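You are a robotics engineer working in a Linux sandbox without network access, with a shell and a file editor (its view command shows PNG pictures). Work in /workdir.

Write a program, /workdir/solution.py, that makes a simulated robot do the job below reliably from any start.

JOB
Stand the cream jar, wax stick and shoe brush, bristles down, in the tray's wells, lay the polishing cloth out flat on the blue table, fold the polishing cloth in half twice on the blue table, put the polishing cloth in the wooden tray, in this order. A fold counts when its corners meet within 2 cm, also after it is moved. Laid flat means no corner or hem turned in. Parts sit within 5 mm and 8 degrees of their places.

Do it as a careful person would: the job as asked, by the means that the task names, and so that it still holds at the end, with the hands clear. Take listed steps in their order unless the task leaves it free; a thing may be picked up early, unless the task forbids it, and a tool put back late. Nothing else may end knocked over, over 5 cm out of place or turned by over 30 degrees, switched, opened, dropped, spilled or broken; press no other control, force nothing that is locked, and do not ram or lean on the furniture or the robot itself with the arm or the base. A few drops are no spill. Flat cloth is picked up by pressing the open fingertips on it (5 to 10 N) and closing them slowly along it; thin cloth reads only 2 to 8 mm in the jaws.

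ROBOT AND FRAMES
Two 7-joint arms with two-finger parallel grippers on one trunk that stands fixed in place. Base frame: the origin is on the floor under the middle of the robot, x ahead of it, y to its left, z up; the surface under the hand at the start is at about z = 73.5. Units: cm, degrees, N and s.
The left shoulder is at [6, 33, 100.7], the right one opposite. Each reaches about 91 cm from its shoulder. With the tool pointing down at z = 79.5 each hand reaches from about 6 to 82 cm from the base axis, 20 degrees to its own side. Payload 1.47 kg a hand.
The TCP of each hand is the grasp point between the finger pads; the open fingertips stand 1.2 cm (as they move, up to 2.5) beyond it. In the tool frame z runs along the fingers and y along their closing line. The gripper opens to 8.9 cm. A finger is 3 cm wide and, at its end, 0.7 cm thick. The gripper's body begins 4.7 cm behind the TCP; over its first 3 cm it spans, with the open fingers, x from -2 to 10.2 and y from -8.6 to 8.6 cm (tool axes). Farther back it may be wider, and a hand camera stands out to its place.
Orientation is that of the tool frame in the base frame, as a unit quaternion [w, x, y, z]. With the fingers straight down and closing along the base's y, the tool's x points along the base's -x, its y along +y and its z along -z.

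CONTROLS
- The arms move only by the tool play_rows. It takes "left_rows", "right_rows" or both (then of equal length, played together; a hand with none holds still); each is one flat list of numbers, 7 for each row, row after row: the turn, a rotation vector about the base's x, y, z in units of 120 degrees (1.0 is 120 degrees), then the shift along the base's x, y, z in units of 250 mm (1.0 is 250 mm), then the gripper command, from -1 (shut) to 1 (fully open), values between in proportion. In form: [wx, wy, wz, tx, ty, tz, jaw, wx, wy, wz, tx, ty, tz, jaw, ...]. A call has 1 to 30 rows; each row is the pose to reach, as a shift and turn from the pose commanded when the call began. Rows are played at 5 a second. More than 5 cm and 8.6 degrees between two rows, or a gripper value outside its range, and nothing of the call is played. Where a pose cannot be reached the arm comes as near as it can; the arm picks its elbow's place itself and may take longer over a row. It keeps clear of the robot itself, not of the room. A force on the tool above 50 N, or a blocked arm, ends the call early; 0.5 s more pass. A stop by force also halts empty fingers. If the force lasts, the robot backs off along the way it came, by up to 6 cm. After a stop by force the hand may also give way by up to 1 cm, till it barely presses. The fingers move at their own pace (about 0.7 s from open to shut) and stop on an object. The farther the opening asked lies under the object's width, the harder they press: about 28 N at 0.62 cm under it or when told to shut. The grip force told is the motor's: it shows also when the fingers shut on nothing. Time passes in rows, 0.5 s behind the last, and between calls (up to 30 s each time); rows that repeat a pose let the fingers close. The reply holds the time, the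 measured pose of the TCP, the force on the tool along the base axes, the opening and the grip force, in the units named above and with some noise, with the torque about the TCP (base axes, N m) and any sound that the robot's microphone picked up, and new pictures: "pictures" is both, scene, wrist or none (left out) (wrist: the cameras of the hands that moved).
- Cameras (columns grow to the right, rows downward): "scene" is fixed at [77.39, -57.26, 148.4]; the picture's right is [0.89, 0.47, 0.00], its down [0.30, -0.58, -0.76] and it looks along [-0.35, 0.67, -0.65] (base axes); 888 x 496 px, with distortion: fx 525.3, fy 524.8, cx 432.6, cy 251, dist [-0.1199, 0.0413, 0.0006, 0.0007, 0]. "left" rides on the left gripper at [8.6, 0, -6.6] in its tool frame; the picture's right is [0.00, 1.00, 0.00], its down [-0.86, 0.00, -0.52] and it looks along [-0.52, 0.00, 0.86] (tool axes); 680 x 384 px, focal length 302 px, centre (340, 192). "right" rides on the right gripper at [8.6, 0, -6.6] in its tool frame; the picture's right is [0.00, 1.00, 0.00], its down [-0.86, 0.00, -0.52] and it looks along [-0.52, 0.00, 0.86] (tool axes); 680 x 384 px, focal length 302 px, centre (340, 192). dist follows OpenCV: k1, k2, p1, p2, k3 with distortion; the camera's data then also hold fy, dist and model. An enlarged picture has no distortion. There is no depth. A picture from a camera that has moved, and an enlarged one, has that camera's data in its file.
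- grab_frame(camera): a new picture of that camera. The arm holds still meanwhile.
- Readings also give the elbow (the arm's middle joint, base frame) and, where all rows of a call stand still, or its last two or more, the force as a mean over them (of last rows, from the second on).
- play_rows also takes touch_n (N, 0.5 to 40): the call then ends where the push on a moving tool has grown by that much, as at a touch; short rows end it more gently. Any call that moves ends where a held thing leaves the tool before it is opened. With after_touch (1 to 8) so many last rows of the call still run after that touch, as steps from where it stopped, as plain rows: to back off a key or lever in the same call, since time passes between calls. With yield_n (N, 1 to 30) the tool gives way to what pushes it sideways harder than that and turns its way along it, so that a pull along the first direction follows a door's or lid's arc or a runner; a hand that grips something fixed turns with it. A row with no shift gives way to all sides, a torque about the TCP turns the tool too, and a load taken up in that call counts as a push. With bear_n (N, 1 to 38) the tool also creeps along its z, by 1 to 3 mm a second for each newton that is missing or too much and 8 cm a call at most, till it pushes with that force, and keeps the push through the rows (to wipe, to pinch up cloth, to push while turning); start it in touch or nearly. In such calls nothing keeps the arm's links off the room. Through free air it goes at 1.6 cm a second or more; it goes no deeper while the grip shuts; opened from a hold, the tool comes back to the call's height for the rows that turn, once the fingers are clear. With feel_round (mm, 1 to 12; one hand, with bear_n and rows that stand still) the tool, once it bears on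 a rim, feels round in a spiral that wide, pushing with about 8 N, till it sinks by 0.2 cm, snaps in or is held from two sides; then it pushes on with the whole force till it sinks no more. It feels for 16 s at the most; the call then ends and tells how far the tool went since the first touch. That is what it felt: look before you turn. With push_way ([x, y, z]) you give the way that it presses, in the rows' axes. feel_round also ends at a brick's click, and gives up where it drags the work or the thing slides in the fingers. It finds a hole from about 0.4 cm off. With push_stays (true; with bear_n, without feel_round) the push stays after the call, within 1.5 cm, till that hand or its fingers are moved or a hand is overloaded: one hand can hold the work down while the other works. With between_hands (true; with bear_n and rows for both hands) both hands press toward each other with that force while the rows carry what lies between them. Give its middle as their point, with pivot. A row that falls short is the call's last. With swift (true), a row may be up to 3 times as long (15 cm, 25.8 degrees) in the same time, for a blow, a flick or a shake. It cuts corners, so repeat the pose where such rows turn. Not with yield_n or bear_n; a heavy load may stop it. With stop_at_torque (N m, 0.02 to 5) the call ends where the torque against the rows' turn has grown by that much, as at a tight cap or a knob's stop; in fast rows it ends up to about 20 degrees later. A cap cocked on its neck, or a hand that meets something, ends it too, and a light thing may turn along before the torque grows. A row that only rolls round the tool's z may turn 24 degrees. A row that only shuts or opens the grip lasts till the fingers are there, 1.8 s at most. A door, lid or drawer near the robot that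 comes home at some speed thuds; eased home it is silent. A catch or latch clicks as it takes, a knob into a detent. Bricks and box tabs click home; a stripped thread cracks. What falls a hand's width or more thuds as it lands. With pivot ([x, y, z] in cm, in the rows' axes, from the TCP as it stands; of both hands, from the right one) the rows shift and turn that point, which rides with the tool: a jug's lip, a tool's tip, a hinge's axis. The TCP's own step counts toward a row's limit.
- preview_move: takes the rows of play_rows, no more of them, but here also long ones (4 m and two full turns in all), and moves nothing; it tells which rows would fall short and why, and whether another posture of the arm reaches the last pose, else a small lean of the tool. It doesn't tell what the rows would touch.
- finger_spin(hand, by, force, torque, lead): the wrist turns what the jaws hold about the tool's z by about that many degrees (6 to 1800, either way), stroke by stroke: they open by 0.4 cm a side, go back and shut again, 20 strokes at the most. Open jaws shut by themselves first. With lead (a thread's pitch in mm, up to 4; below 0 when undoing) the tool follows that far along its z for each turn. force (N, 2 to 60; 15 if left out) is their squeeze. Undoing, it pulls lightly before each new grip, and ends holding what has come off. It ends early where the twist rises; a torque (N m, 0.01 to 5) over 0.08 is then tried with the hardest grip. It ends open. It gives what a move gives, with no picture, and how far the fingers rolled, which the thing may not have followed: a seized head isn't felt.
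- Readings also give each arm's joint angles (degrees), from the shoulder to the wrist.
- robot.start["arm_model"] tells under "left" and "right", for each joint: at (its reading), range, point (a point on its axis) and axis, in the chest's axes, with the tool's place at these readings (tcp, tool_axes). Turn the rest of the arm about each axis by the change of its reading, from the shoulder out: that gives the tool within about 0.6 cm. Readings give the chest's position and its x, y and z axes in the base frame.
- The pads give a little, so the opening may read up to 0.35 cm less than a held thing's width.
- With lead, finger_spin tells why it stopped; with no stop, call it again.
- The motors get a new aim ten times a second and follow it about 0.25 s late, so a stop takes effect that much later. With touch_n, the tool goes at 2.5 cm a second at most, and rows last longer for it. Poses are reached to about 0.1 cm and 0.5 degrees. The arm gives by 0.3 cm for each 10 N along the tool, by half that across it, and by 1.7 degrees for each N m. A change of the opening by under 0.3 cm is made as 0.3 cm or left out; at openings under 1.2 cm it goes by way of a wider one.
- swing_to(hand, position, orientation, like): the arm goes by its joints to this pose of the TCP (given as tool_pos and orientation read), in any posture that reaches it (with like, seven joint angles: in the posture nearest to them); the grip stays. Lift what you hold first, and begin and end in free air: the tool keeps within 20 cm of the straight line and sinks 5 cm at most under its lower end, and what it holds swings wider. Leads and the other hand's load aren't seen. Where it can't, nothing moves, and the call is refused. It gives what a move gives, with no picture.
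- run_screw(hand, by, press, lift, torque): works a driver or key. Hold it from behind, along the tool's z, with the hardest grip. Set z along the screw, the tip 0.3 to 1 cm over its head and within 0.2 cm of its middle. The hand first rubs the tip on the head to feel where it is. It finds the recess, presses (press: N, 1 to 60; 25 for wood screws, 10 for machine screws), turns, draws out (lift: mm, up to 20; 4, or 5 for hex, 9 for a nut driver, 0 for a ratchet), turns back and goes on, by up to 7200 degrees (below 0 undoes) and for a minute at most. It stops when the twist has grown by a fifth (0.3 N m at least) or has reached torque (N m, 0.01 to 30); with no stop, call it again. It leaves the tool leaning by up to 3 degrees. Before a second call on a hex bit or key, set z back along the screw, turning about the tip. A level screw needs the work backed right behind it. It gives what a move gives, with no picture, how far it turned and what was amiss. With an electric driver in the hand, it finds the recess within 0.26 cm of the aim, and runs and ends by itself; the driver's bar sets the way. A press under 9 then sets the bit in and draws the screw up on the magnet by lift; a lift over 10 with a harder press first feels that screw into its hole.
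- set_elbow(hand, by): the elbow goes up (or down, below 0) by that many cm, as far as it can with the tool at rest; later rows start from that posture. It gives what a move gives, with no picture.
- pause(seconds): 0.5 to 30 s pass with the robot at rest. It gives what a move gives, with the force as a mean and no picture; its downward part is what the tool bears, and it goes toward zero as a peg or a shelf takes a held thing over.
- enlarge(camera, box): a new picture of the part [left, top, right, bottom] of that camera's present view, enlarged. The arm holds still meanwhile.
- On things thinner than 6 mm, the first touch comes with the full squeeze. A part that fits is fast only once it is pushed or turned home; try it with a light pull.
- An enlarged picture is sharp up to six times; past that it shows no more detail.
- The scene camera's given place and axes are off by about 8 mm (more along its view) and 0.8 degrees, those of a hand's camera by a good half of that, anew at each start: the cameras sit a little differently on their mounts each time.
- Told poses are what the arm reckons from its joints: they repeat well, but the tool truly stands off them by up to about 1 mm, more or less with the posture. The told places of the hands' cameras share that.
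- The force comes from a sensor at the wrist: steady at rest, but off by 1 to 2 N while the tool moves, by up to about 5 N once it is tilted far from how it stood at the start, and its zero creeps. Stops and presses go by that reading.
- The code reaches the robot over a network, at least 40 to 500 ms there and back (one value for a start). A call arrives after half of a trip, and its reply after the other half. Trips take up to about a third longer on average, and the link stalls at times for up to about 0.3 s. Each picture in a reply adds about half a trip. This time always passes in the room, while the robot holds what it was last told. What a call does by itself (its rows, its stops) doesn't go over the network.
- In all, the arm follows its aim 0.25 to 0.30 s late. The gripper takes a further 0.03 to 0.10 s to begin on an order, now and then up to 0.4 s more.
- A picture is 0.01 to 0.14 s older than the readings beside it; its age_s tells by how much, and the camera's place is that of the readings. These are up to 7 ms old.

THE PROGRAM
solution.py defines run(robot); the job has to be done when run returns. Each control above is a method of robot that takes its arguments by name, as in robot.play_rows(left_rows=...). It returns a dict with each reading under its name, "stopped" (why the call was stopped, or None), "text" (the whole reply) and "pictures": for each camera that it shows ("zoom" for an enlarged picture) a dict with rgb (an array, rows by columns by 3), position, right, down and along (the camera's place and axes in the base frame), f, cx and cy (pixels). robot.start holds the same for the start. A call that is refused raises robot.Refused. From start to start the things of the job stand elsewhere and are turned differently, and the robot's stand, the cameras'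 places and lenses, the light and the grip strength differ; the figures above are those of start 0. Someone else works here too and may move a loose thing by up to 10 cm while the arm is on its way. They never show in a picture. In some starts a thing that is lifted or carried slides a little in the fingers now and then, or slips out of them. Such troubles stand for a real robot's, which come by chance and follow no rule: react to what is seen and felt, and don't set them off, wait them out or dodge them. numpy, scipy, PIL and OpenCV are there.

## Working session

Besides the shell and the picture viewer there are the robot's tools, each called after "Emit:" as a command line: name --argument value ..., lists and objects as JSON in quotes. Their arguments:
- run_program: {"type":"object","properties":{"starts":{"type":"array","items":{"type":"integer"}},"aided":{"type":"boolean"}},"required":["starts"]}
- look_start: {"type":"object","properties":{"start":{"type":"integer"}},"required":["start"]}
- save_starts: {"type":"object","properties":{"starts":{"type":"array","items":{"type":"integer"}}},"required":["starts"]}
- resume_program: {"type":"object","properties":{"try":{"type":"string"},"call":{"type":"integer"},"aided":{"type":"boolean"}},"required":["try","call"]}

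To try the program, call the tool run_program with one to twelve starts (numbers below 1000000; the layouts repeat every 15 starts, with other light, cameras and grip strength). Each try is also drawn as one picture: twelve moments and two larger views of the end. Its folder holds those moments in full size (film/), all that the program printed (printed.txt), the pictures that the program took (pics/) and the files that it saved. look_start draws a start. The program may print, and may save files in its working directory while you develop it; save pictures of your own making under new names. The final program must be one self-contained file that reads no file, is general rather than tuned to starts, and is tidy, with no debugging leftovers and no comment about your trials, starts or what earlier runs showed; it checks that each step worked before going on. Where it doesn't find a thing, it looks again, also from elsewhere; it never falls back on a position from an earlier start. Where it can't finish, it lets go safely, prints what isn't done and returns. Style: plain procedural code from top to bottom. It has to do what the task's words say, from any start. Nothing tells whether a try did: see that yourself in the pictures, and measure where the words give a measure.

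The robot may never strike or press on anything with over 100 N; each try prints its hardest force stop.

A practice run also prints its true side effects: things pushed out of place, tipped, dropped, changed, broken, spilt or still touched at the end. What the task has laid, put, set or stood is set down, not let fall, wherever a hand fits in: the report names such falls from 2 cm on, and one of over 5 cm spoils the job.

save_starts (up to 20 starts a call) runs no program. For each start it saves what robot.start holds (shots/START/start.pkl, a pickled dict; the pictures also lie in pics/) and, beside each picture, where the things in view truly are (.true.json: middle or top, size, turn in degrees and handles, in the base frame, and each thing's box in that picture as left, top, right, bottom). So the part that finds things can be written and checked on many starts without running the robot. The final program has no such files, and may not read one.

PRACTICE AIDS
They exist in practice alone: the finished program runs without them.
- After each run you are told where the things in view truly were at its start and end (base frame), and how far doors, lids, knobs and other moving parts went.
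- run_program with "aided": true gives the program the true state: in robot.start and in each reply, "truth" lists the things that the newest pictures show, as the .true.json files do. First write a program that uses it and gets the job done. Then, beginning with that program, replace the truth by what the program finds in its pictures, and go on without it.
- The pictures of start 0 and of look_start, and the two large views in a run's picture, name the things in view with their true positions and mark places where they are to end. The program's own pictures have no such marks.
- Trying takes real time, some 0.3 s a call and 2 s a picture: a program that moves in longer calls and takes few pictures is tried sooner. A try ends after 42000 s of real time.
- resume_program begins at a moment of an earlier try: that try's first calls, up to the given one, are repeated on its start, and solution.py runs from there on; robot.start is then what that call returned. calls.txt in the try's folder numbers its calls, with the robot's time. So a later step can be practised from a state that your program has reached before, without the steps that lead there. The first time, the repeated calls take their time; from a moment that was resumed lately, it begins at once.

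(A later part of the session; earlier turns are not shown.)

```bash
cd /workdir && cat src/f_fold.py src/y_main.py && cat x1.py
```

```text
# ---------------------------------------------------------------- folding and stowing
# Both hands carry a crease or an end of the cloth, and lay it down with that part leading.
# Stations: how far the fingertips are short of the goal, how high, and their tilt.

FIRST_FOLD = [(19.0, 17.0, 0.0), (17.0, 13.0, 8.0), (11.0, 8.0, 20.0), (3.0, 2.5, 32.0), (0.0, 1.2, 32.0)]
LIFT_END = [(0.5, 5.0, 0.0), (2.0, 12.5, 0.0), (-3.0, 12.5, 0.0)]
SECOND_FOLD = [(12.0, 12.5, 0.0), (8.0, 10.7, 12.0), (4.0, 7.3, 22.0), (1.1, 3.6, 22.0), (0.0, 1.4, 22.0)]
LIFT_CREASE = [(-2.0, 6.0, 0.0), (-7.0, 13.0, 0.0), (-9.0, 21.0, 0.0)]
INTO_BAY = [(14.0, 21.0, 0.0), (14.0, 15.0, 0.0), (13.0, 12.5, 4.0), (8.0, 8.0, 11.0), (2.5, 3.6, 18.0),
            (0.0, 2.2, 18.0)]
HANDS_APART, SLIDE_WIDTH, EDGE_WIDTH, EDGE_TILT, OVERHANG, INSIDE_EDGE = 11.4, 8.0, 4.5, 19.0, 2.0, 1.0


def box_of(line):
    """The corners of the least rectangle round an outline, anticlockwise."""
    corners = cv2.boxPoints(cv2.minAreaRect(line.astype(np.float32))).astype(float)
    return corners if area(corners) > 0 else corners[::-1]


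def midlines(corners):
    middles = (corners + np.roll(corners, 1, 0)) / 2
    return sorted([middles[[0, 2]], middles[[1, 3]]], key=lambda ends: length(ends[0] - ends[1]))


def near_and_far(line, forward=0.0):
    """The middles of the folded cloth's two ends that follow each other most nearly in this direction."""
    short, long = midlines(box_of(line))
    axes = [long] if length(long[0] - long[1]) > 0.75 * CLOTH_SIZE else [short, long]
    return max((ends[::k] for ends in axes for k in (1, -1)), key=lambda ends: unit(ends[1] - ends[0]) @ way(forward))


def is_folded(line, times):
    """Whether this is the outline of the cloth folded in half so many times, edge on edge."""
    if line is None or not times:
        return line is not None and flat_corners(line) is not None
    short, long = (length(a - b) for a, b in midlines(box_of(line)))
    note('folded?', times, short, long, area(line), dists())  #DBG
    if times == 1:
        return 13.8 < short < 15.9 and 28.5 < long < 30.9 and area(line) > 395
    return 12.5 < short and long < 16.6 and area(line) > 165
def dists():  #DBG
    c = np.array(cloth_truth()[0]) if cloth_truth() else np.zeros((4, 3))  #DBG
    return 'DIST', [round(float(length(c[i] - c[j])), 1) for i, j in ((0, 1), (1, 2), (2, 3), (3, 0), (0, 2), (1, 3))]  #DBG


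def laying_paths(stations, goal, forward, gap, headings, lean=(0.0, 0.0)):
    """The hands' paths when they lay what they hold at the goal, the left hand lying across from the right one."""
    across = way(forward + 90.0) * np.sign(way(forward)[0])
    return {hand: [tip_pose(hand, goal - back * way(forward) + SIDE[hand] * gap / 2 * across, height,
                            headings[hand], lean - tilt * way(forward)) for back, height, tilt in stations]
            for hand in HANDS}


def facing(turn=0.0):
    """Headings at which the hands stand closest together, with their cameras outward."""
    return {hand: turn + SIDE[hand] * 90.0 for hand in HANDS}


def carry_cloth(paths, step):
    """Take the held cloth along these paths; tells whether both hands still hold it."""
    if move(paths, step=step, settle=2) or min(map(opening, HANDS)) < EMPTY:
        put_cloth_down(HANDS)
        return False
    snap('carried'); note(dists())  #DBG
    return True


def draw_off(forward, width, ahead, up):
    """Open the tilted fingers, draw them out from under the cloth and bring the hands up and apart."""
    set_jaws(dict.fromkeys(HANDS, 2.5), wait=1)
    paths = {hand: [reaching(hand, *shifted(pose_now(hand), np.append(ahead * way(forward), up)), spare=0.3)]
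             for hand in HANDS}
    move(paths, step=0.8, settle=0, widths=dict.fromkeys(HANDS, width))
    for hand in HANDS:
        apart = np.append(5.0 * unit(tcp(hand) - tcp(OTHER[hand]))[:2], 0.0)
        clear = reaching(hand, *shifted(paths[hand][0], np.append(way(forward), 5.0)))
        paths[hand] = [clear, reaching(hand, clear[0] + apart + 4.0 * UP, clear[1])]
    move(paths, step=2.0, settle=0)


def first_fold(line):
    """Pinch the flat cloth at both ends of a midline, lift it till the halves hang together and lay them down."""
    forward, goal = 65.0, np.array([S["edge"] + 22.0, lane() + 6.0])
    creases = [(nearest_turn(forward + 90.0 - angle_of(a - b), 0.0), (a + b) / 2, length(a - b) - 4.0)
               for ends in midlines(flat_corners(line)) for a, b in (ends, ends[::-1])]
    for turn, middle, gap in sorted(creases, key=lambda crease: abs(crease[0])):
        heading = forward - 90.0
        spots = {hand: middle + SIDE[hand] * gap / 2 * way(forward + 90.0 - turn) for hand in HANDS}
        grasps = {hand: pinch_pose(spot, heading - turn) for hand, spot in spots.items()}
        laying = laying_paths(FIRST_FOLD, goal, forward, gap, dict.fromkeys(HANDS, heading))
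        paths = {hand: [tip_pose(hand, spot, height, heading - turn) for height in (7.0, 17.0)] + laying[hand]
                 for hand, spot in spots.items()}
        if reachable({hand: [*approach(hand, hover_over(hand, own), 10.0), own, *paths[hand]]
                      for hand, own in grasps.items()}):
            break
    else:
        return
    if not hover(grasps, line, PINCH_WIDTH):
        return
    pinch(grasps, 0.45, (0.0, 0.0))
    if not all(ONE_LAYER <= opening(hand) < WEDGED for hand in HANDS):
        release(HANDS)
    elif carry_cloth({hand: own[:3] for hand, own in paths.items()}, 2.0) \
            and carry_cloth({hand: own[3:] for hand, own in paths.items()}, 1.5):
        draw_off(forward, 2.5, 3.5, 1.0)


def edge_place():
    """Where the cloth's near end has to jut over the table's edge: as far between the arms as the tray allows."""
    return np.array([S["edge"] - OVERHANG, np.clip(-3.0, lane() - 10.0, lane() + 10.0)])


def edge_lean():
    """How the hands lean along the table's edge, so that neither wrist comes too near its shoulder."""
    y = edge_place()[1]
    return np.array([0.0, 2.0 * (y - np.clip(y, -3.0, 3.0))])


def lies_at_edge(line):
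    near, far = near_and_far(line)
    note('at edge?', near, far, angle_of(far - near), S["edge"], lane())  #DBG
    return (np.abs(near - edge_place()) < [0.55, 1.5]).all() and abs(angle_of(far - near)) < 3.5


def slide_to_edge(line, forward=0.0):
    """Press the fingertips on the middle of the folded cloth, and turn and slide it to the table's near edge."""
    near, far = near_and_far(line, forward)
    middle, goal, turn = (near + far) / 2, edge_place() + [length(far - near) / 2, 0.0], -angle_of(far - near)
    press = pinch_pose(middle, outward("right", middle) - turn / 2, width=SLIDE_WIDTH)
    park("left")
    if not hover({"right": press}, line, SLIDE_WIDTH):
        return False
    come_down({"right": press})
    height, roomy = tcp("right")[2] - S["z"] - 0.2, [middle[0], np.clip(middle[1], lane() - 7.0, lane() + 7.0)]
    go("right", *[pose(at_height(spot, height), press[1] + share * turn)
                  for spot, share in ((middle, 0.0), (roomy, 0.1), (roomy, 0.9), (goal, 1.0))], step=0.5, settle=2)
    note('slid', force("right"))  #DBG
    go("right", raised("right", 8.0), step=1.0, settle=0)
    return True


def edge_pose(hand, tip, tilt, width):
    """The pose with the inner fingertip resting on this point and, by the tilt, the outer one lower down."""
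    axes = about((0, 1, 0), -tilt) @ tool_axes(SIDE[hand] * 90.0, edge_lean())
    offset = axes @ [0.0, SIDE[hand] * width / 2, tip_length(width)] - 1.2 * abs(axes[2, 0]) * UP
    return pose(tip - offset, *heading_and_lean(axes, SIDE[hand] * 90.0))


def roll_jaws(tips, stages):
    """Take the jaws through these stages of tilt and opening, with the inner fingertips at rest."""
    steps = np.vstack([np.linspace(a, b, 6)[1:] for a, b in zip(stages, stages[1:])] + [stages[-1]] * 2)
    S["width"].update(dict.fromkeys(HANDS, stages[-1][1]))
    play({hand: rows_to(hand, [edge_pose(hand, tip, *step) for step in steps], steps[:, 1]) for hand, tip in tips.items()})


def take_at_edge(line, least, most):
    """Pin the cloth inside the table's edge and roll its jutting end up into the jaws.

    Tells whether both jaws then read as they should with all layers in them; else it lets go.
    """
    near, _ = near_and_far(line)
    tips = {hand: at_height((S["edge"] + INSIDE_EDGE, near[1] + SIDE[hand] * HANDS_APART / 2), 0.0) for hand in HANDS}
    if not hover({hand: edge_pose(hand, tips[hand] - 2.0 * UP, 0.0, EDGE_WIDTH) for hand in HANDS}, line, EDGE_WIDTH):
        return False
    grasps = {hand: edge_pose(hand, tips[hand], EDGE_TILT, EDGE_WIDTH) for hand in HANDS}
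    come_down(grasps)
    note('arms', *[(S['now'][h + '_joint angles'], S['now'][h + '_elbow']) for h in HANDS])  #DBG
    tips = {hand: at_height(tips[hand], tcp(hand)[2] - grasps[hand][0][2]) for hand in HANDS}
    if max(tip[2] for tip in tips.values()) < S["z"] + 1.4:
        roll_jaws(tips, [(EDGE_TILT, EDGE_WIDTH), (EDGE_TILT, tips["left"][0] - near[0] - 0.6),
                         (0.0, INSIDE_EDGE + 0.3), (0.0, 0.0)])
        note('closed', *[(opening(h), force(h)) for h in grasps])  #DBG
        move({hand: [shifted(pose_now(hand), 1.5 * UP)] for hand in HANDS}, step=0.5, settle=2)
        note('lifted', *[(opening(h), force(h)) for h in grasps])  #DBG
        if all(least <= opening(hand) < most for hand in HANDS):
            return True
        roll_jaws(tips, [(0.0, 0.0), (0.0, 0.0), (0.0, EDGE_WIDTH)])
    move({hand: [pose(at_height(tcp(hand), 9.0), SIDE[hand] * 90.0)] for hand in HANDS}, step=1.0, settle=0)
    return False


def end_paths(stations, goal, forward=0.0):
    """The paths of the hands that hold an end of the folded cloth."""
    return laying_paths(stations, goal, forward, HANDS_APART, facing(nearest_turn(forward, 0.0, 180.0)), edge_lean())


def far_end():
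    """The middle of the held strip's far end, as it lies on the table; or None."""
    pictures = [take_picture(hand) for hand in HANDS]
    line = cloth_outline(pictures, 0.3)
    dump('far', pictures=pictures, line=line, truth=cloth_truth())  #DBG
    if line is None or not 12.0 < line[:, 0].max() - tcp("left")[0] < 20.0:
        return None
    short = line[:, 0].max() - line[:, 0]
    y = np.percentile(line[(short > 2.0) & (short < 6.0), 1], [25, 75]).mean()
    end = line[(short < 3.0) & (np.abs(line[:, 1] - y) < 6.0), 0]
    note('far end', np.median(end), y, cloth_truth())  #DBG
    return np.array([np.median(end), y]) if len(end) else None


def second_fold(line):
    """Lift the strip's near end, see where its far end then lies and lay the one on the other."""
    near, far = near_and_far(line)
    held = np.array([S["edge"] + INSIDE_EDGE, near[1]])
    if not (take_at_edge(line, ONE_LAYER, TWO_LAYERS) and carry_cloth(end_paths(LIFT_END, held), 1.5)):
        return
    end = far_end()
    end = held + [19.0, 0.0] if end is None else end
    lying = angle_of(end - held)
    goal, forward = end - (held[0] - near[0] - 0.3) * way(lying), lying + angle_of(far - near)
    if carry_cloth(end_paths(SECOND_FOLD, goal, forward), 1.2):
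        set_jaws(dict.fromkeys(HANDS, 2.5), wait=1)
        for station, gap, step in (((-4.0, 1.1, 0.0), 0.0, 0.6), ((-4.0, 7.0, 0.0), 0.0, 2.0), ((0.0, 12.0, 0.0), 10.0, 3.0)):
            move(laying_paths([station], goal, forward, HANDS_APART + gap, facing(forward)), step=step, settle=0)


def into_bay(stations):
    return end_paths(stations, on_tray(BAY_MIDDLE + [-4.8, 0.0])[:2], S["tray"][2] + 180.0)


def stow(line):
    """Take the folded cloth by its crease, see where the tray is and lay the cloth in its bay."""
    held = np.array([S["edge"] + INSIDE_EDGE, near_and_far(line)[0][1]])
    if not (take_at_edge(line, TWO_LAYERS, 1.5) and carry_cloth(end_paths(LIFT_CREASE, held), 2.0)
            and carry_cloth(into_bay(INTO_BAY[:1]), 2.0)):
        return
    pictures = [take_picture(hand) for hand in HANDS]
    dump('hang', pictures=pictures)  #DBG
    for picture in pictures:
        picture["clear"] &= ~ndimage.binary_dilation(colours(picture)["cloth"], iterations=6)
    refresh_tray(pictures)
    if carry_cloth(into_bay(INTO_BAY), 1.5):
        draw_off(S["tray"][2] + 180.0, EDGE_WIDTH, 1.5, 2.5)


# ---------------------------------------------------------------- the job

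def begin(robot):
    S.update(robot=robot, now=robot.start, z=73.5, width=dict.fromkeys(HANDS, FULL_OPEN), frames={}, stood=[],
             table=None, misses=[], pinched={}, posture={}, doubtful=[],
             mount=dict.fromkeys(HANDS, np.zeros(6)), cast=dict.fromkeys(HANDS, np.zeros(2)))


def see_cloth():
    """The cloth's outline on the table or in the tray, or None."""
    pictures = look_at_cloth()
    S["edge"] = near_edge(pictures)
    line = cloth_outline(pictures)
    if line is None or over_tray(line, 2.0).any():
        pictures = look_at_cloth(S["tray"][:2] + [5.0, -3.0])
        refresh_tray(pictures)
        line = cloth_outline(pictures, 1.0)
    dump('see', pictures=pictures, line=line, truth=cloth_truth())  #DBG
    return line


def is_stowed(line):
    return is_folded(line, 2) and over_bay(line, 0.3).mean() > 0.95


def fold_and_stow(line):
    """Fold the flat cloth twice and put it in the tray; gives how many of these three steps hold."""
    for done, step in enumerate((first_fold, second_fold, stow)):
        for _ in range(6 if done else 3):
            (slide_to_edge if done and not lies_at_edge(line) else step)(line)
            line = see_cloth()
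            if not is_folded(line, done) or is_stowed(line):
                break
        if not (is_stowed(line) if step is stow else is_folded(line, done + 1)):
            return done
    return 3


def run(robot):
    begin(robot)
    if not survey():
        print("Not done: the blue table or the tray was not found.")
        return
    for name in THINGS:
        if not stand_in_well(name):
            print("Not done:", name)
    pickle.dump({k: v for k, v in S.items() if k not in ('robot', 'now')}, open('state.pkl', 'wb'))  #DBG
    for _ in range(4):
        line = spread_cloth()
        if line is None or fold_and_stow(line) == 3:
            break
    park(*HANDS)
def resume(robot, run):
    begin(robot)
    S.update(pickle.load(open('/workdir/runs/%s/state.pkl' % run, 'rb')))
    S['now'] = robot.pause(seconds=0.5); S['calls'] = 0; S['pinched'] = {}; S['doubtful'] = []
    S['width'] = {h: (opening(h) if opening(h) > 1 else 0.0) for h in HANDS}
def edgeshot(hand, tag):
    c = np.array([339.5, 191.5]) + np.array([0, 302 * np.tan(np.arctan2(7.0, 8.4) - np.radians(31)) * 1.0])
    r = S['robot'].enlarge(camera=hand, box=[int(c[0]-170), int(c[1]-60), int(c[0]+170), int(c[1]+130)])
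    im = (255 * (r['pictures']['zoom']['rgb'][:, :, ::-1] / 255.) ** 0.6).astype(np.uint8)
    cv2.imwrite('cu_%03d_%s.png' % (S['calls'], '%s_%.2f_%.0f_f%.0f' % (tag, opening(hand), S['now'][hand + '_grip_force'], force(hand)[2])), im)

def to_edge():
    for _ in range(3):
        line = see_cloth(); note(dists())
        if lies_at_edge(line): break
        slide_to_edge(line)
    return line

def sweep(tips, forward, ahead=4.5, height=1.1):
    set_jaws(dict.fromkeys(HANDS, 2.5), wait=1); edgeshot('right', 'open')
    move(laying_paths([(-ahead, height, 0.0)], tips, forward, HANDS_APART, facing(forward)), step=0.6, settle=0); edgeshot('right', 'swept')
    move(laying_paths([(-ahead, 7.0, 0.0)], tips, forward, HANDS_APART, facing(forward)), step=2.0, settle=0)
    move(laying_paths([(-ahead, 12.0, 0.0)], tips, forward, HANDS_APART + 10, facing(forward)), step=3.0, settle=0)

def variants(line, pitch, V):
    near, far = near_and_far(line); bite = S["edge"] + INSIDE_EDGE - near[0]; note('bite', bite)
    if not take_at_edge(line, pitch): return
    edgeshot('right', 'l'); lean = np.array([0.0, -pitch])
    lift = [(-0.5, 5.0, 0.0), (0.0, 12.5, 0.0), (-4.5, 12.5, 0.0)]
    for i, v in enumerate(V):
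        if i: carry_cloth(laying_paths(V[i-1][::-1], goal, turn, HANDS_APART, facing(turn), lean), 2.0)
        carry_cloth(laying_paths(lift[min(i, 1):], np.array([S["edge"], near[1]]), 0.0, HANDS_APART, facing(), lean), 1.5)
        F, turn = far_end(); goal = F - bite * way(turn); note('goal', goal, turn)
        P = laying_paths(v, goal, turn, HANDS_APART, facing(turn), lean)
        carry_cloth({h: p[:3] for h, p in P.items()}, 1.5); edgeshot('right', 'm%d' % i)
        carry_cloth({h: p[3:] for h, p in P.items()}, 1.0); edgeshot('right', 'e%d' % i)
    note('arms', *[(S['now'][h + '_joint angles'], S['now'][h + '_elbow']) for h in HANDS])
    sweep(goal, turn)
    line = see_cloth(); is_folded(line, 2)

def scoop(line, bite=3.0, w=4.5, roll=4.0, push=0.35, shots=True):
    near, far = near_and_far(line); forward = angle_of(far - near)
    middle = near + (bite - w / 2) * way(forward)
    grasps = {h: pose(*pinch_pose(middle + SIDE[h] * HANDS_APART / 2 * way(forward + 90), forward + SIDE[h] * 90, width=w)[:2], roll * way(forward)) for h in HANDS}
    hover(grasps, line, w); come_down(grasps)
    S['pinched'] = {h: (w, -SIDE[h]) for h in HANDS}
    if shots:
        edgeshot('right', 'a')
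        rub(dict.fromkeys(HANDS, push), np.linspace(w, 2.2, 5)); edgeshot('right', 'b')
        rub(dict.fromkeys(HANDS, 0), np.linspace(2.2, 1.3, 3)); edgeshot('right', 'c')
        rub(dict.fromkeys(HANDS, 0), np.linspace(1.3, 0, 3)); edgeshot('right', 'd')
    else: rub(dict.fromkeys(HANDS, push), np.linspace(w, 0, 10))
    note('closed', *[(opening(h), force(h)) for h in grasps])
    move({hand: [shifted(pose_now(hand), 1.5 * UP)] for hand in HANDS}, step=0.5, settle=2)
    snap('lifted'); note(dists()); edgeshot('right', 'l'); edgeshot('left', 'll')
    return near + bite * way(forward), forward

def rest_of_stow(held, forward):
    carry_cloth(end_paths(LIFT_CREASE, held, forward), 2.0); edgeshot('right', 'h'); edgeshot('left', 'hl')
    carry_cloth(into_bay(INTO_BAY[:1]), 2.0)
    carry_cloth(into_bay(INTO_BAY), 1.5); edgeshot('right', 'e')
    draw_off(S["tray"][2] + 180.0, EDGE_WIDTH, 1.5, 2.5)
    line = see_cloth(); note(is_stowed(line))
def run(robot):
    resume(robot, '020_start5')
    line = see_cloth(); note(dists())
    slide_to_edge(line, 180.0)
    line = to_edge()
    held = np.array([S["edge"] + INSIDE_EDGE, near_and_far(line)[0][1]])
    take_at_edge(line, 0.3, 1.5); edgeshot('right', 'l'); edgeshot('left', 'll'); snap('l'); note(dists())
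    carry_cloth(end_paths(LIFT_CREASE, held), 2.0); edgeshot('left', 'hl')
    carry_cloth(into_bay(INTO_BAY[:1]), 2.0)
    carry_cloth(into_bay(INTO_BAY), 1.5); edgeshot('left', 'e')
    set_jaws(dict.fromkeys(HANDS, 2.5), wait=1); edgeshot('left', 'o')
    move(into_bay([(-0.5, 1.9, 0.0)]), step=0.6, widths=dict.fromkeys(HANDS, 4.5)); edgeshot('left', 's'); snap('s'); note(dists())
    move(into_bay([(-0.5, 8, 0.0)]), step=1.0); edgeshot('left', 'u')
    line = see_cloth(); note(is_stowed(line))
```

```bash
cd /workdir && cat src/d_cloth.py src/e_spread.py
```

```text
# ---------------------------------------------------------------- seeing the cloth

def tray_mask(picture):
    corners = rectangle((0, 0), np.array(TRAY_SIZE) + 1.0)
    return hull_mask(picture, np.vstack([on_tray(corners, 0.0), on_tray(corners, 6.5)]))


def cloth_outline(pictures, height=0.2):
    """The outline of the cloth on the table, anticlockwise, with a point every 0.2 cm; or None."""
    grid = map_points(S["table"][0] - 4, S["table"][1] + 4, 0.1, height)
    inside, seen = True, False
    for picture in pictures:
        pixels = project(picture, grid)
        shown = sample(picture["clear"], pixels) > 0.99
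        plain = over_table(grid, -1.5) & (sample(tray_mask(picture), pixels) < 0.01)
        yellow = sample(colours(picture)["cloth"], pixels) + over_bay(grid, -0.8) * sample(picture["glaring"], pixels)
        cloth = np.where(plain, sample(picture["not blue"], pixels), yellow)
        inside = inside & (~shown | (cloth > 0.5))
        seen = seen | shown
    mask = cv2.morphologyEx((inside & seen).astype(np.uint8), cv2.MORPH_OPEN, np.ones((3, 3), np.uint8))
    mask = cv2.morphologyEx(mask, cv2.MORPH_CLOSE, cv2.getStructuringElement(cv2.MORPH_ELLIPSE, (13, 13)))
    contours = cv2.findContours(mask, cv2.RETR_EXTERNAL, cv2.CHAIN_APPROX_NONE)[0]
    contour = max(contours, key=cv2.contourArea, default=None)
    if contour is None or cv2.contourArea(contour) < 3000:
        return None
    points = ndimage.gaussian_filter1d(grid[contour[:, 0, 1], contour[:, 0, 0], :2], 1.5, axis=0, mode="wrap")
    points = points if area(points) > 0 else points[::-1]
    run = np.append(0, np.cumsum(length(np.roll(points, -1, 0) - points)))
    return np.stack([np.interp(np.arange(0, run[-1], 0.2), run[:-1], own, period=run[-1]) for own in points.T], 1)


def cross(a, b):
    return a[..., 0] * b[..., 1] - a[..., 1] * b[..., 0]


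def area(polygon):
    return cross(polygon, np.roll(polygon, -1, 0)).sum() / 2


def straight_run(points):
    """How far these outline points go on nearly straight, in cm."""
    for count in range(10, min(len(points), 170), 3):
        aside = cross(points[3:count] - points[3], unit(points[count] - points[3]))
        if np.abs(aside).max() > 0.15 + 0.008 * count:
            break
    return 0.2 * count


def outline_corners(line):
    """The outline's jutting points, each with its tip, the ways of its two legs and how like a corner it is."""
    before, after = unit(np.roll(line, 10, 0) - line), unit(np.roll(line, -10, 0) - line)
    bend = 180 - np.degrees(np.arctan2(cross(after, before), (after * before).sum(1))) % 360
    corners = []
    for index in np.flatnonzero((bend == ndimage.maximum_filter1d(bend, 17, mode="wrap")) & (bend > 30)):
        ahead = np.roll(line, -index, 0)
        sides = ahead, np.roll(ahead[::-1], 1, 0)
        legs = [unit(side[12:18].mean(0) - side[3:9].mean(0)) for side in sides]
        angle = np.degrees(np.arctan2(cross(*legs), legs[0] @ legs[1])) % 360
        starts = [side[3:9].mean(0) for side in sides]
        tip = starts[0] + legs[0] * cross(starts[1] - starts[0], legs[1]) / max(cross(*legs), 0.2)
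        runs = [straight_run(side) for side in sides]
        likeness = (np.exp(-((angle - 88) / 22) ** 2) * np.exp(-(length(tip - line[index]) / 0.7) ** 2)
                    * np.prod(np.clip(np.array(runs) / 8, 0, 1) ** 0.5))
        corners.append({"index": index, "tip": tip if length(tip - line[index]) < 1 else line[index], "legs": legs,
                        "angle": angle, "runs": runs, "likeness": likeness})
    return corners


# ---------------------------------------------------------------- handling the cloth

PINCH_WIDTH = 4.0
EMPTY, ONE_LAYER, TWO_LAYERS, WEDGED = 0.1, 0.17, 0.37, 0.9


def lane():
    """The y of the middle of the free table beside the tray."""
    (_, right), (_, left) = S["table"]
    sides = on_tray(rectangle((0, 0), TRAY_SIZE))[:, 1]
    return (right + sides.min()) / 2 if sides.min() - right > left - sides.max() else (left + sides.max()) / 2


def look_at_cloth(middle=None):
    """Pictures from both hands, looking down on the free part of the table."""
    middle = np.array([57.0, lane()] if middle is None else middle)
    views = {hand: reaching(hand, *view_pose(middle + [-5.0, SIDE[hand] * 13.0], 40.0)) for hand in HANDS}
    move({hand: [raised(hand, 12.0), views[hand]] for hand in HANDS}, step=4.8,
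         widths=dict.fromkeys(HANDS, FULL_OPEN), settle=2)
    for hand in HANDS:
        unwind(hand)
    pictures = [take_picture(hand) for hand in HANDS]
    note('LOOK', cloth_truth())  #DBG
    return pictures
def cloth_truth():  #DBG
    t = tr('polishing cloth')  #DBG
    return (t['own_corners'], t['lies_open'], t['top_z']) if t else None  #DBG
def snap(tag):  #DBG
    S['truth'] = S['robot'].grab_frame(camera='scene').get('truth', []); note('snap', tag, cloth_truth(), *[(tcp(h), opening(h)) for h in HANDS])  #DBG
def dump(tag, **k):  #DBG
    pickle.dump({'S': {k: v for k, v in S.items() if k not in ('robot', 'now')}, **{a: [{x: y for x, y in p.items() if x in ('hand', 'width', 'rgb', 'f', 'centre', 'told_place', 'told_axes')} for p in b] if a == 'pictures' else b for a, b in k.items()}}, open('d%03d_%s.pkl' % (S['calls'], tag), 'wb'))  #DBG


def has_moved(line, picture):
    """Whether this picture shows bare table where the cloth's rim should be."""
    rim = line + unit(np.roll(line, -5, 0) - np.roll(line, 5, 0))[:, ::-1] * [-0.8, 0.8]
    pixels = project(picture, np.c_[rim, np.full(len(rim), S["z"] + 0.2)])
    bare = sample(colours(picture)["blue"], pixels).sum() / max(sample(picture["clear"], pixels).sum(), 30)
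    note('bare', bare)  #DBG
    return bare > 0.2


def pinch_pose(spot, heading, pitch=0.0, width=PINCH_WIDTH):
    """The pose at which the fingertips rest on the table at this spot."""
    lean = pitch * way(heading)
    axes = tool_axes(heading, lean)
    return pose(at_height(spot, 0.0) - tip_length(width) * axes[:, 2] + 1.2 * np.sign(pitch) * axes[:, 0], heading, lean)


def hand_points(hand_pose, width=PINCH_WIDTH):
    return in_base(np.vstack([finger_points(width), body_points(width)]), hand_pose)


def pinch_options(line, corner):
    """For each hand the poses that pinch the cloth near an outline's corner, each with its cost."""
    cell, options = 0.1, {hand: [] for hand in HANDS}
    mask = cv2.fillPoly(np.zeros((200, 200), np.uint8), [np.int32(np.round((line - corner["tip"]) / cell)) + 100], 1)
    depth = cell * ndimage.distance_transform_edt(mask)
    offsets = np.mgrid[-6.4:6.5:0.2, -6.4:6.5:0.2].reshape(2, -1).T
    offsets = offsets[over_table(corner["tip"] + offsets, -2.5)]
    for heading in angle_of(corner["legs"][0]) + np.arange(0, 360, 15):
        tips = rectangle((0, 0), (1.8, PINCH_WIDTH + 1.2)) @ about(UP, heading)[:2, :2].T
        fitting = offsets[sample(depth, (offsets[:, None] + tips) / cell + 100).min(1) >= 0.6]
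        for hand in HANDS if len(fitting) else ():
            offset, own = fitting[np.argmin(length(fitting))], nearest_turn(heading, outward(hand, corner["tip"]))
            for pitch in sorted(range(-25, 26, 5), key=abs):
                hand_pose = pinch_pose(corner["tip"] + offset, own, pitch)
                cost = strain(hand, hand_pose) + abs(pitch) / 8 + length(offset) / 2
                if cost < np.inf and clearance(hand_points(hand_pose), None) > 0.4:
                    options[hand].append((cost, hand_pose))
                    break
    return options


def rub(pushes, widths):
    """Open or shut the fingertips slowly, pressed down so far; a hand that slides keeps one of them at rest."""
    rows = {}
    for hand, push in pushes.items():
        start, slide, (_, y, z) = opening(hand), S["pinched"][hand][1], axes_now(hand).T
        rows[hand] = [[0, 0, 0, *(slide * (w - start) / 2 * y - (tip_length(w) - tip_length(start)) * z - push * UP) / 25,
                       jaw_command(w)] for w in [widths[0], *widths, widths[-1], widths[-1]]]
    S["width"].update(dict.fromkeys(pushes, widths[-1]))
    play(rows)


def hover_over(hand, grasp):
    return reaching(hand, *shifted(grasp, 7.0 * UP), spare=0.3)


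def hover(grasps, line, width):
    """Bring the open hands over these grasps; tells whether the cloth is still where it was seen."""
    travel({hand: hover_over(hand, own) for hand, own in grasps.items()}, dict.fromkeys(grasps, width), height=10.0)
    return not has_moved(line, take_picture(next(iter(grasps))))


def come_down(grasps):
    """Lower the hands to these grasps, each till its fingertips touch."""
    move({hand: [shifted(own, 1.4 * UP)] for hand, own in grasps.items()}, step=0.5, settle=0, touch_n=6.0)
    for hand, own in grasps.items():
        go(hand, shifted(own, -0.5 * UP), step=0.25, settle=0, touch_n=3.0)
    note('touched', *[(tcp(h) - grasps[h][0], force(h)[2]) for h in grasps])  #DBG


def pinch(grasps, push, slides):
    """Press the open fingertips on the cloth, close them and lift a little."""
    S["width"].update(dict.fromkeys(grasps, PINCH_WIDTH))
    come_down(grasps)
    S["pinched"].update({hand: (PINCH_WIDTH, slide) for hand, slide in zip(grasps, slides)})
    rub(dict.fromkeys(grasps, push), np.linspace(PINCH_WIDTH, 0.0, 8))
    note('closed', *[(opening(h), S['now'][h + '_grip_force'], force(h)[2]) for h in grasps])  #DBG
    move({hand: [shifted(pose_now(hand), 1.5 * UP)] for hand in grasps}, step=0.75, settle=2)
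    note('lifted', *[(h, opening(h), S['now'][h + '_grip_force']) for h in grasps])  #DBG


def pinch_rim(grasps, line):
    """Pinch the cloth near its rim, with the inner fingers at rest; gives the hands that then hold it."""
    holding = []
    for attempt in range(3):
        inward = {hand: unit(line.mean(0) - own[0][:2]) for hand, own in grasps.items() if hand not in holding}
        pinch({hand: shifted(grasps[hand], 0.5 * attempt * np.append(own, 0.0)) for hand, own in inward.items()},
              0.42, [np.clip(1.5 * own @ way(grasps[hand][1] + 90), -1, 1) for hand, own in inward.items()])
        holding = [hand for hand in grasps if opening(hand) >= ONE_LAYER]
        if len(holding) == len(grasps):
            break
        release([hand for hand in grasps if hand not in holding])
    return holding


def release(hands):
    """Set the pinched cloth down and rub the pinched ridge flat with the opening fingertips."""
    for hand in hands:
        touch_down(hand, tcp(hand)[2] - S["z"] - tip_length(0.0) + 0.2, push=2.5, step=0.25)
    rub(dict.fromkeys(hands, 0.12), [0.0, *np.linspace(1.0, min(S["pinched"][hands[0]][0] + 1.0, FULL_OPEN), 8)])
    move({hand: [raised(hand, 8.0)] for hand in hands}, step=2.0, settle=0)


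def tip_pose(hand, xy, height, heading, lean=(0.0, 0.0)):
    """The pose with the shut fingertips at this place, leaning outward if need be."""
    tip = at_height(xy, height)
    _, _, lean = reaching(hand, tip - tip_length(0.0) * tool_axes(heading, lean)[:, 2], heading, lean, spare=0.8)
    return pose(tip - tip_length(0.0) * tool_axes(heading, lean)[:, 2], heading, lean)


# ---------------------------------------------------------------- laying the cloth out
# A lay is a list of stations: how far the fingertips are beyond the table's near edge, how far each hand is
# to its own side of where it would be in the lane, and how high.

LAY_BY_ONE = [(12.0, -6.0, 39.0), (4.0, -11.0, 39.0), (6.0, -10.0, 34.0), (23.0, 2.0, 14.0), (37.0, 12.0, 1.5)]
LAY_OVER_EDGE = [(10.0, 0.0, 33.0), (-5.0, 0.0, 33.0), (-5.0, 0.0, 15.0), (6.0, 0.0, 9.0), (24.0, 0.0, 4.0),
                 (32.0, 0.0, 1.2)]
LAY_TOWARD = [(38.0, 0.0, 33.0), (42.0, 0.0, 31.0), (38.0, 0.0, 25.0), (24.0, 0.0, 11.0), (13.0, 0.0, 3.5),
              (5.5, 0.0, 1.2)]


def along_lane(stations, gap, headings):
    """The hands' paths through these stations, side by side at this gap."""
    return {hand: [tip_pose(hand, (S["table"][0][0] + x, lane() + SIDE[hand] * (gap / 2 + aside)), height, heading)
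                   for x, aside, height in stations] for hand, heading in headings.items()}


def side_by_side(grasps):
    """The gap between these grasps, and their headings once the hands have turned to stand side by side."""
    if len(grasps) == 1:
        return 0.0, {hand: float(np.clip(own[1], -60, 60)) for hand, own in grasps.items()}
    between = (grasps["left"][0] - grasps["right"][0])[:2]
    return length(between), {hand: own[1] + nearest_turn(90.0 - angle_of(between), 0.0) for hand, own in grasps.items()}


def lifted_off(grasps):
    by = [min(0.0, 60.0 - np.mean([own[0][0] for own in grasps.values()])) / 2, 0.0, 14.0]
    return {hand: reaching(hand, *shifted(own, by)) for hand, own in grasps.items()}


def hang_and_lay(hands, stations):
    """Lift the pinched cloth till it hangs free, draw it taut and lay it out through these stations."""
    grasps = {hand: pose_now(hand) for hand in hands}
    gap, headings = side_by_side(grasps)
    stopped = (move({hand: [own] for hand, own in lifted_off(grasps).items()}, step=3.0, settle=0)
               or move(along_lane(stations[:1], gap, headings), step=3.0))
    if len(hands) == 2 and not stopped:
        move(along_lane(stations[:1], 34.0, headings), step=0.25, settle=0, touch_n=2.0)
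        gap = side_by_side({hand: pose_now(hand) for hand in hands})[0] - 0.5
        note('taut', gap, opening('left'), opening('right'))  #DBG
    if stopped or move(along_lane(stations, gap, headings), step=2.5):
        put_cloth_down(hands)
    else:
        release(hands)


def put_cloth_down(hands):
    """After a carry has failed, lay the cloth down with a hand that still holds it."""
    holding = [hand for hand in hands if opening(hand) > EMPTY]
    note('put down', hands, holding)  #DBG
    if len(hands) == 2 and holding:
        set_jaws({OTHER[holding[0]]: PINCH_WIDTH})
        park(OTHER[holding[0]])
        hang_and_lay(holding[:1], LAY_BY_ONE)
    elif holding:
        release(holding)


def pinch_places(line):
    """The outline's most promising corners, and the ends of the straight edges that run from the best of them."""
    places = sorted(outline_corners(line), key=lambda corner: -corner["likeness"] + corner["angle"] / 500)[:7]
    for corner, k in product(places[:3], (0, 1)):
        index = (corner["index"] + (1 - 2 * k) * int(corner["runs"][k] / 0.2 - 10)) % len(line)
        if corner["runs"][k] > 15 and min(length(line[index] - place["tip"]) for place in places) > 3:
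            places.append({"tip": line[index], "legs": [corner["legs"][k]] * 2, "runs": [0.0, 0.0],
                           "angle": 180.0, "likeness": 0.0})
    for place in places:
        place["trust"] = 0.3 if any(length(place["tip"] - spot) < 8 for spot in S["doubtful"]) else 1.0
        place["odds"] = place["trust"] * place["likeness"]
        place["worth"] = 5 * place["odds"] + place["trust"] * np.clip((150 - place["angle"]) / 40, 0, 1.5)
        place["options"] = pinch_options(line, place)
    return places


def on_edge(corner, place):
    """The odds that this place lies on the cloth's edge that runs from this corner."""
    between = place["tip"] - corner["tip"]
    return corner["odds"] * any(leg @ unit(between) > 0.93 and run > 0.8 * length(between) - 1
                                for leg, run in zip(corner["legs"], corner["runs"]))


def pinch_choices(line):
    """Ways to pinch the cloth, by how much they promise to open it: grasps, whether they hold a whole side
    and whether the cloth lies beyond the hands."""
    places = pinch_places(line)
    choices = [(place["worth"] - cost - 7, {hand: own}, False, False) for place, hand in product(places, HANDS)
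               for cost, own in sorted(place["options"][hand], key=lambda option: option[0])[:1]]
    for a, b in product(places, places):
        between = a["tip"] - b["tip"]
        span, turn = length(between), nearest_turn(90.0 - angle_of(between), 0.0)
        if span < 13 or abs(turn) > 110 or max(a["trust"], b["trust"]) < 1:
            continue
        side = 26.5 < span < 31.5 and min(on_edge(a, b), on_edge(b, a)) > 0.3
        beyond = cross(line.mean(0) - b["tip"], between) > 0
        worth = (a["worth"] + b["worth"] + 6 * (on_edge(a, b) + on_edge(b, a)) * min(1.0, span / 27)
                 + (0.5 + 4 * side) * (not beyond) - max(0.0, span - 31) - abs(turn) / 90)
        options = [sorted(((cost + (0.3 + 4 * side) * abs(way(own[1] + turn)[1]) + max(0.0, abs(own[1] + turn) - 100) / 5, own)
                           for cost, own in place["options"][hand]), key=lambda option: option[0])[:8]
                   for hand, place in zip(HANDS, (a, b))]
        pairs = sorted(((worth - left_cost - right_cost, {"left": left, "right": right}, side, beyond)
                        for (left_cost, left), (right_cost, right) in product(*options)), key=lambda pair: -pair[0])
        apart = (pair for pair in pairs if cdist(*map(hand_points, pair[1].values())).min() > 2.5)
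        choices += islice(apart, 2)
    note('choices', *[(round(c[0], 1), [(o[0][:2].round(), round(o[1])) for o in c[1].values()], c[2], c[3]) for c in sorted(choices, key=lambda choice: -choice[0])[:1]])  #DBG
    return [choice[1:] for choice in sorted(choices, key=lambda choice: -choice[0])]


def can_lay(grasps, stations):
    """Whether the arms can reach these grasps and lay the cloth from them, with the idle one out of the way."""
    lifted, laying = lifted_off(grasps), along_lane(stations, *side_by_side(grasps))
    paths = {hand: [*approach(hand, hover_over(hand, own), 10.0), own, lifted[hand], *laying[hand]]
             for hand, own in grasps.items()}
    park(*[hand for hand in HANDS if hand not in grasps])
    return reachable({hand: [kept_clear(own, PINCH_WIDTH) for own in poses] for hand, poses in paths.items()})


def flat_corners(line):
    """The cloth's four corners if it lies out flat, with nothing turned in; else None."""
    corners = [corner for corner in outline_corners(line) if corner["angle"] < 150]
    tips = np.array([corner["tip"] for corner in corners])
    sides = length(tips - np.roll(tips, 1, 0))
    note('square', sides, area(line), [round(c['angle']) for c in corners], [round(float(length(c['tip'] - line[c['index']])), 2) for c in corners])  #DBG
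    if len(corners) != 4 or max(corner["angle"] for corner in corners) > 112:
        return None
    return tips if sides.min() > CLOTH_SIZE - 1.9 and area(line) > 0.93 * CLOTH_SIZE ** 2 else None


def spread_cloth():
    """Hang and lay the cloth till it lies flat; gives its outline, or None."""
    middle, lays = (66.0, lane()), []
    for _ in range(12):
        pictures = look_at_cloth(middle)
        middle = None
        line = cloth_outline(pictures)
        if line is None:
            continue
        if flat_corners(line) is not None:
            dump('flat', pictures=pictures, line=line, truth=cloth_truth())  #DBG
            return line
        for grasps, side, beyond in pinch_choices(line)[:15]:
            toward = side and beyond and lays[-1:] != [LAY_TOWARD]
            stations = LAY_BY_ONE if len(grasps) == 1 else LAY_TOWARD if toward else LAY_OVER_EDGE
            if can_lay(grasps, stations):
                break
        else:
            continue
        dump('spread', pictures=pictures, line=line, grasps=grasps, truth=cloth_truth())  #DBG
        holding = pinch_rim(grasps, line) if hover(grasps, line, PINCH_WIDTH) else []
        if not holding:
            continue
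        doubled = [hand for hand in holding if opening(hand) > TWO_LAYERS]
        if side and (doubled or len(holding) == 1) and not S["doubtful"]:
            S["doubtful"] = [own[0][:2] for hand, own in grasps.items() if hand in doubled or hand not in holding]
            release(holding)
            continue
        if len(holding) == 1:
            park(OTHER[holding[0]])
            stations = LAY_BY_ONE
        note('LAY', stations[0], side, beyond, doubled)  #DBG
        hang_and_lay(holding, stations)
        S["doubtful"] = [tcp(hand)[:2] for hand in holding
                         if hand in doubled or not side or len(holding) == 1 or (beyond and not toward)]
        lays.append(stations)
    return None
```

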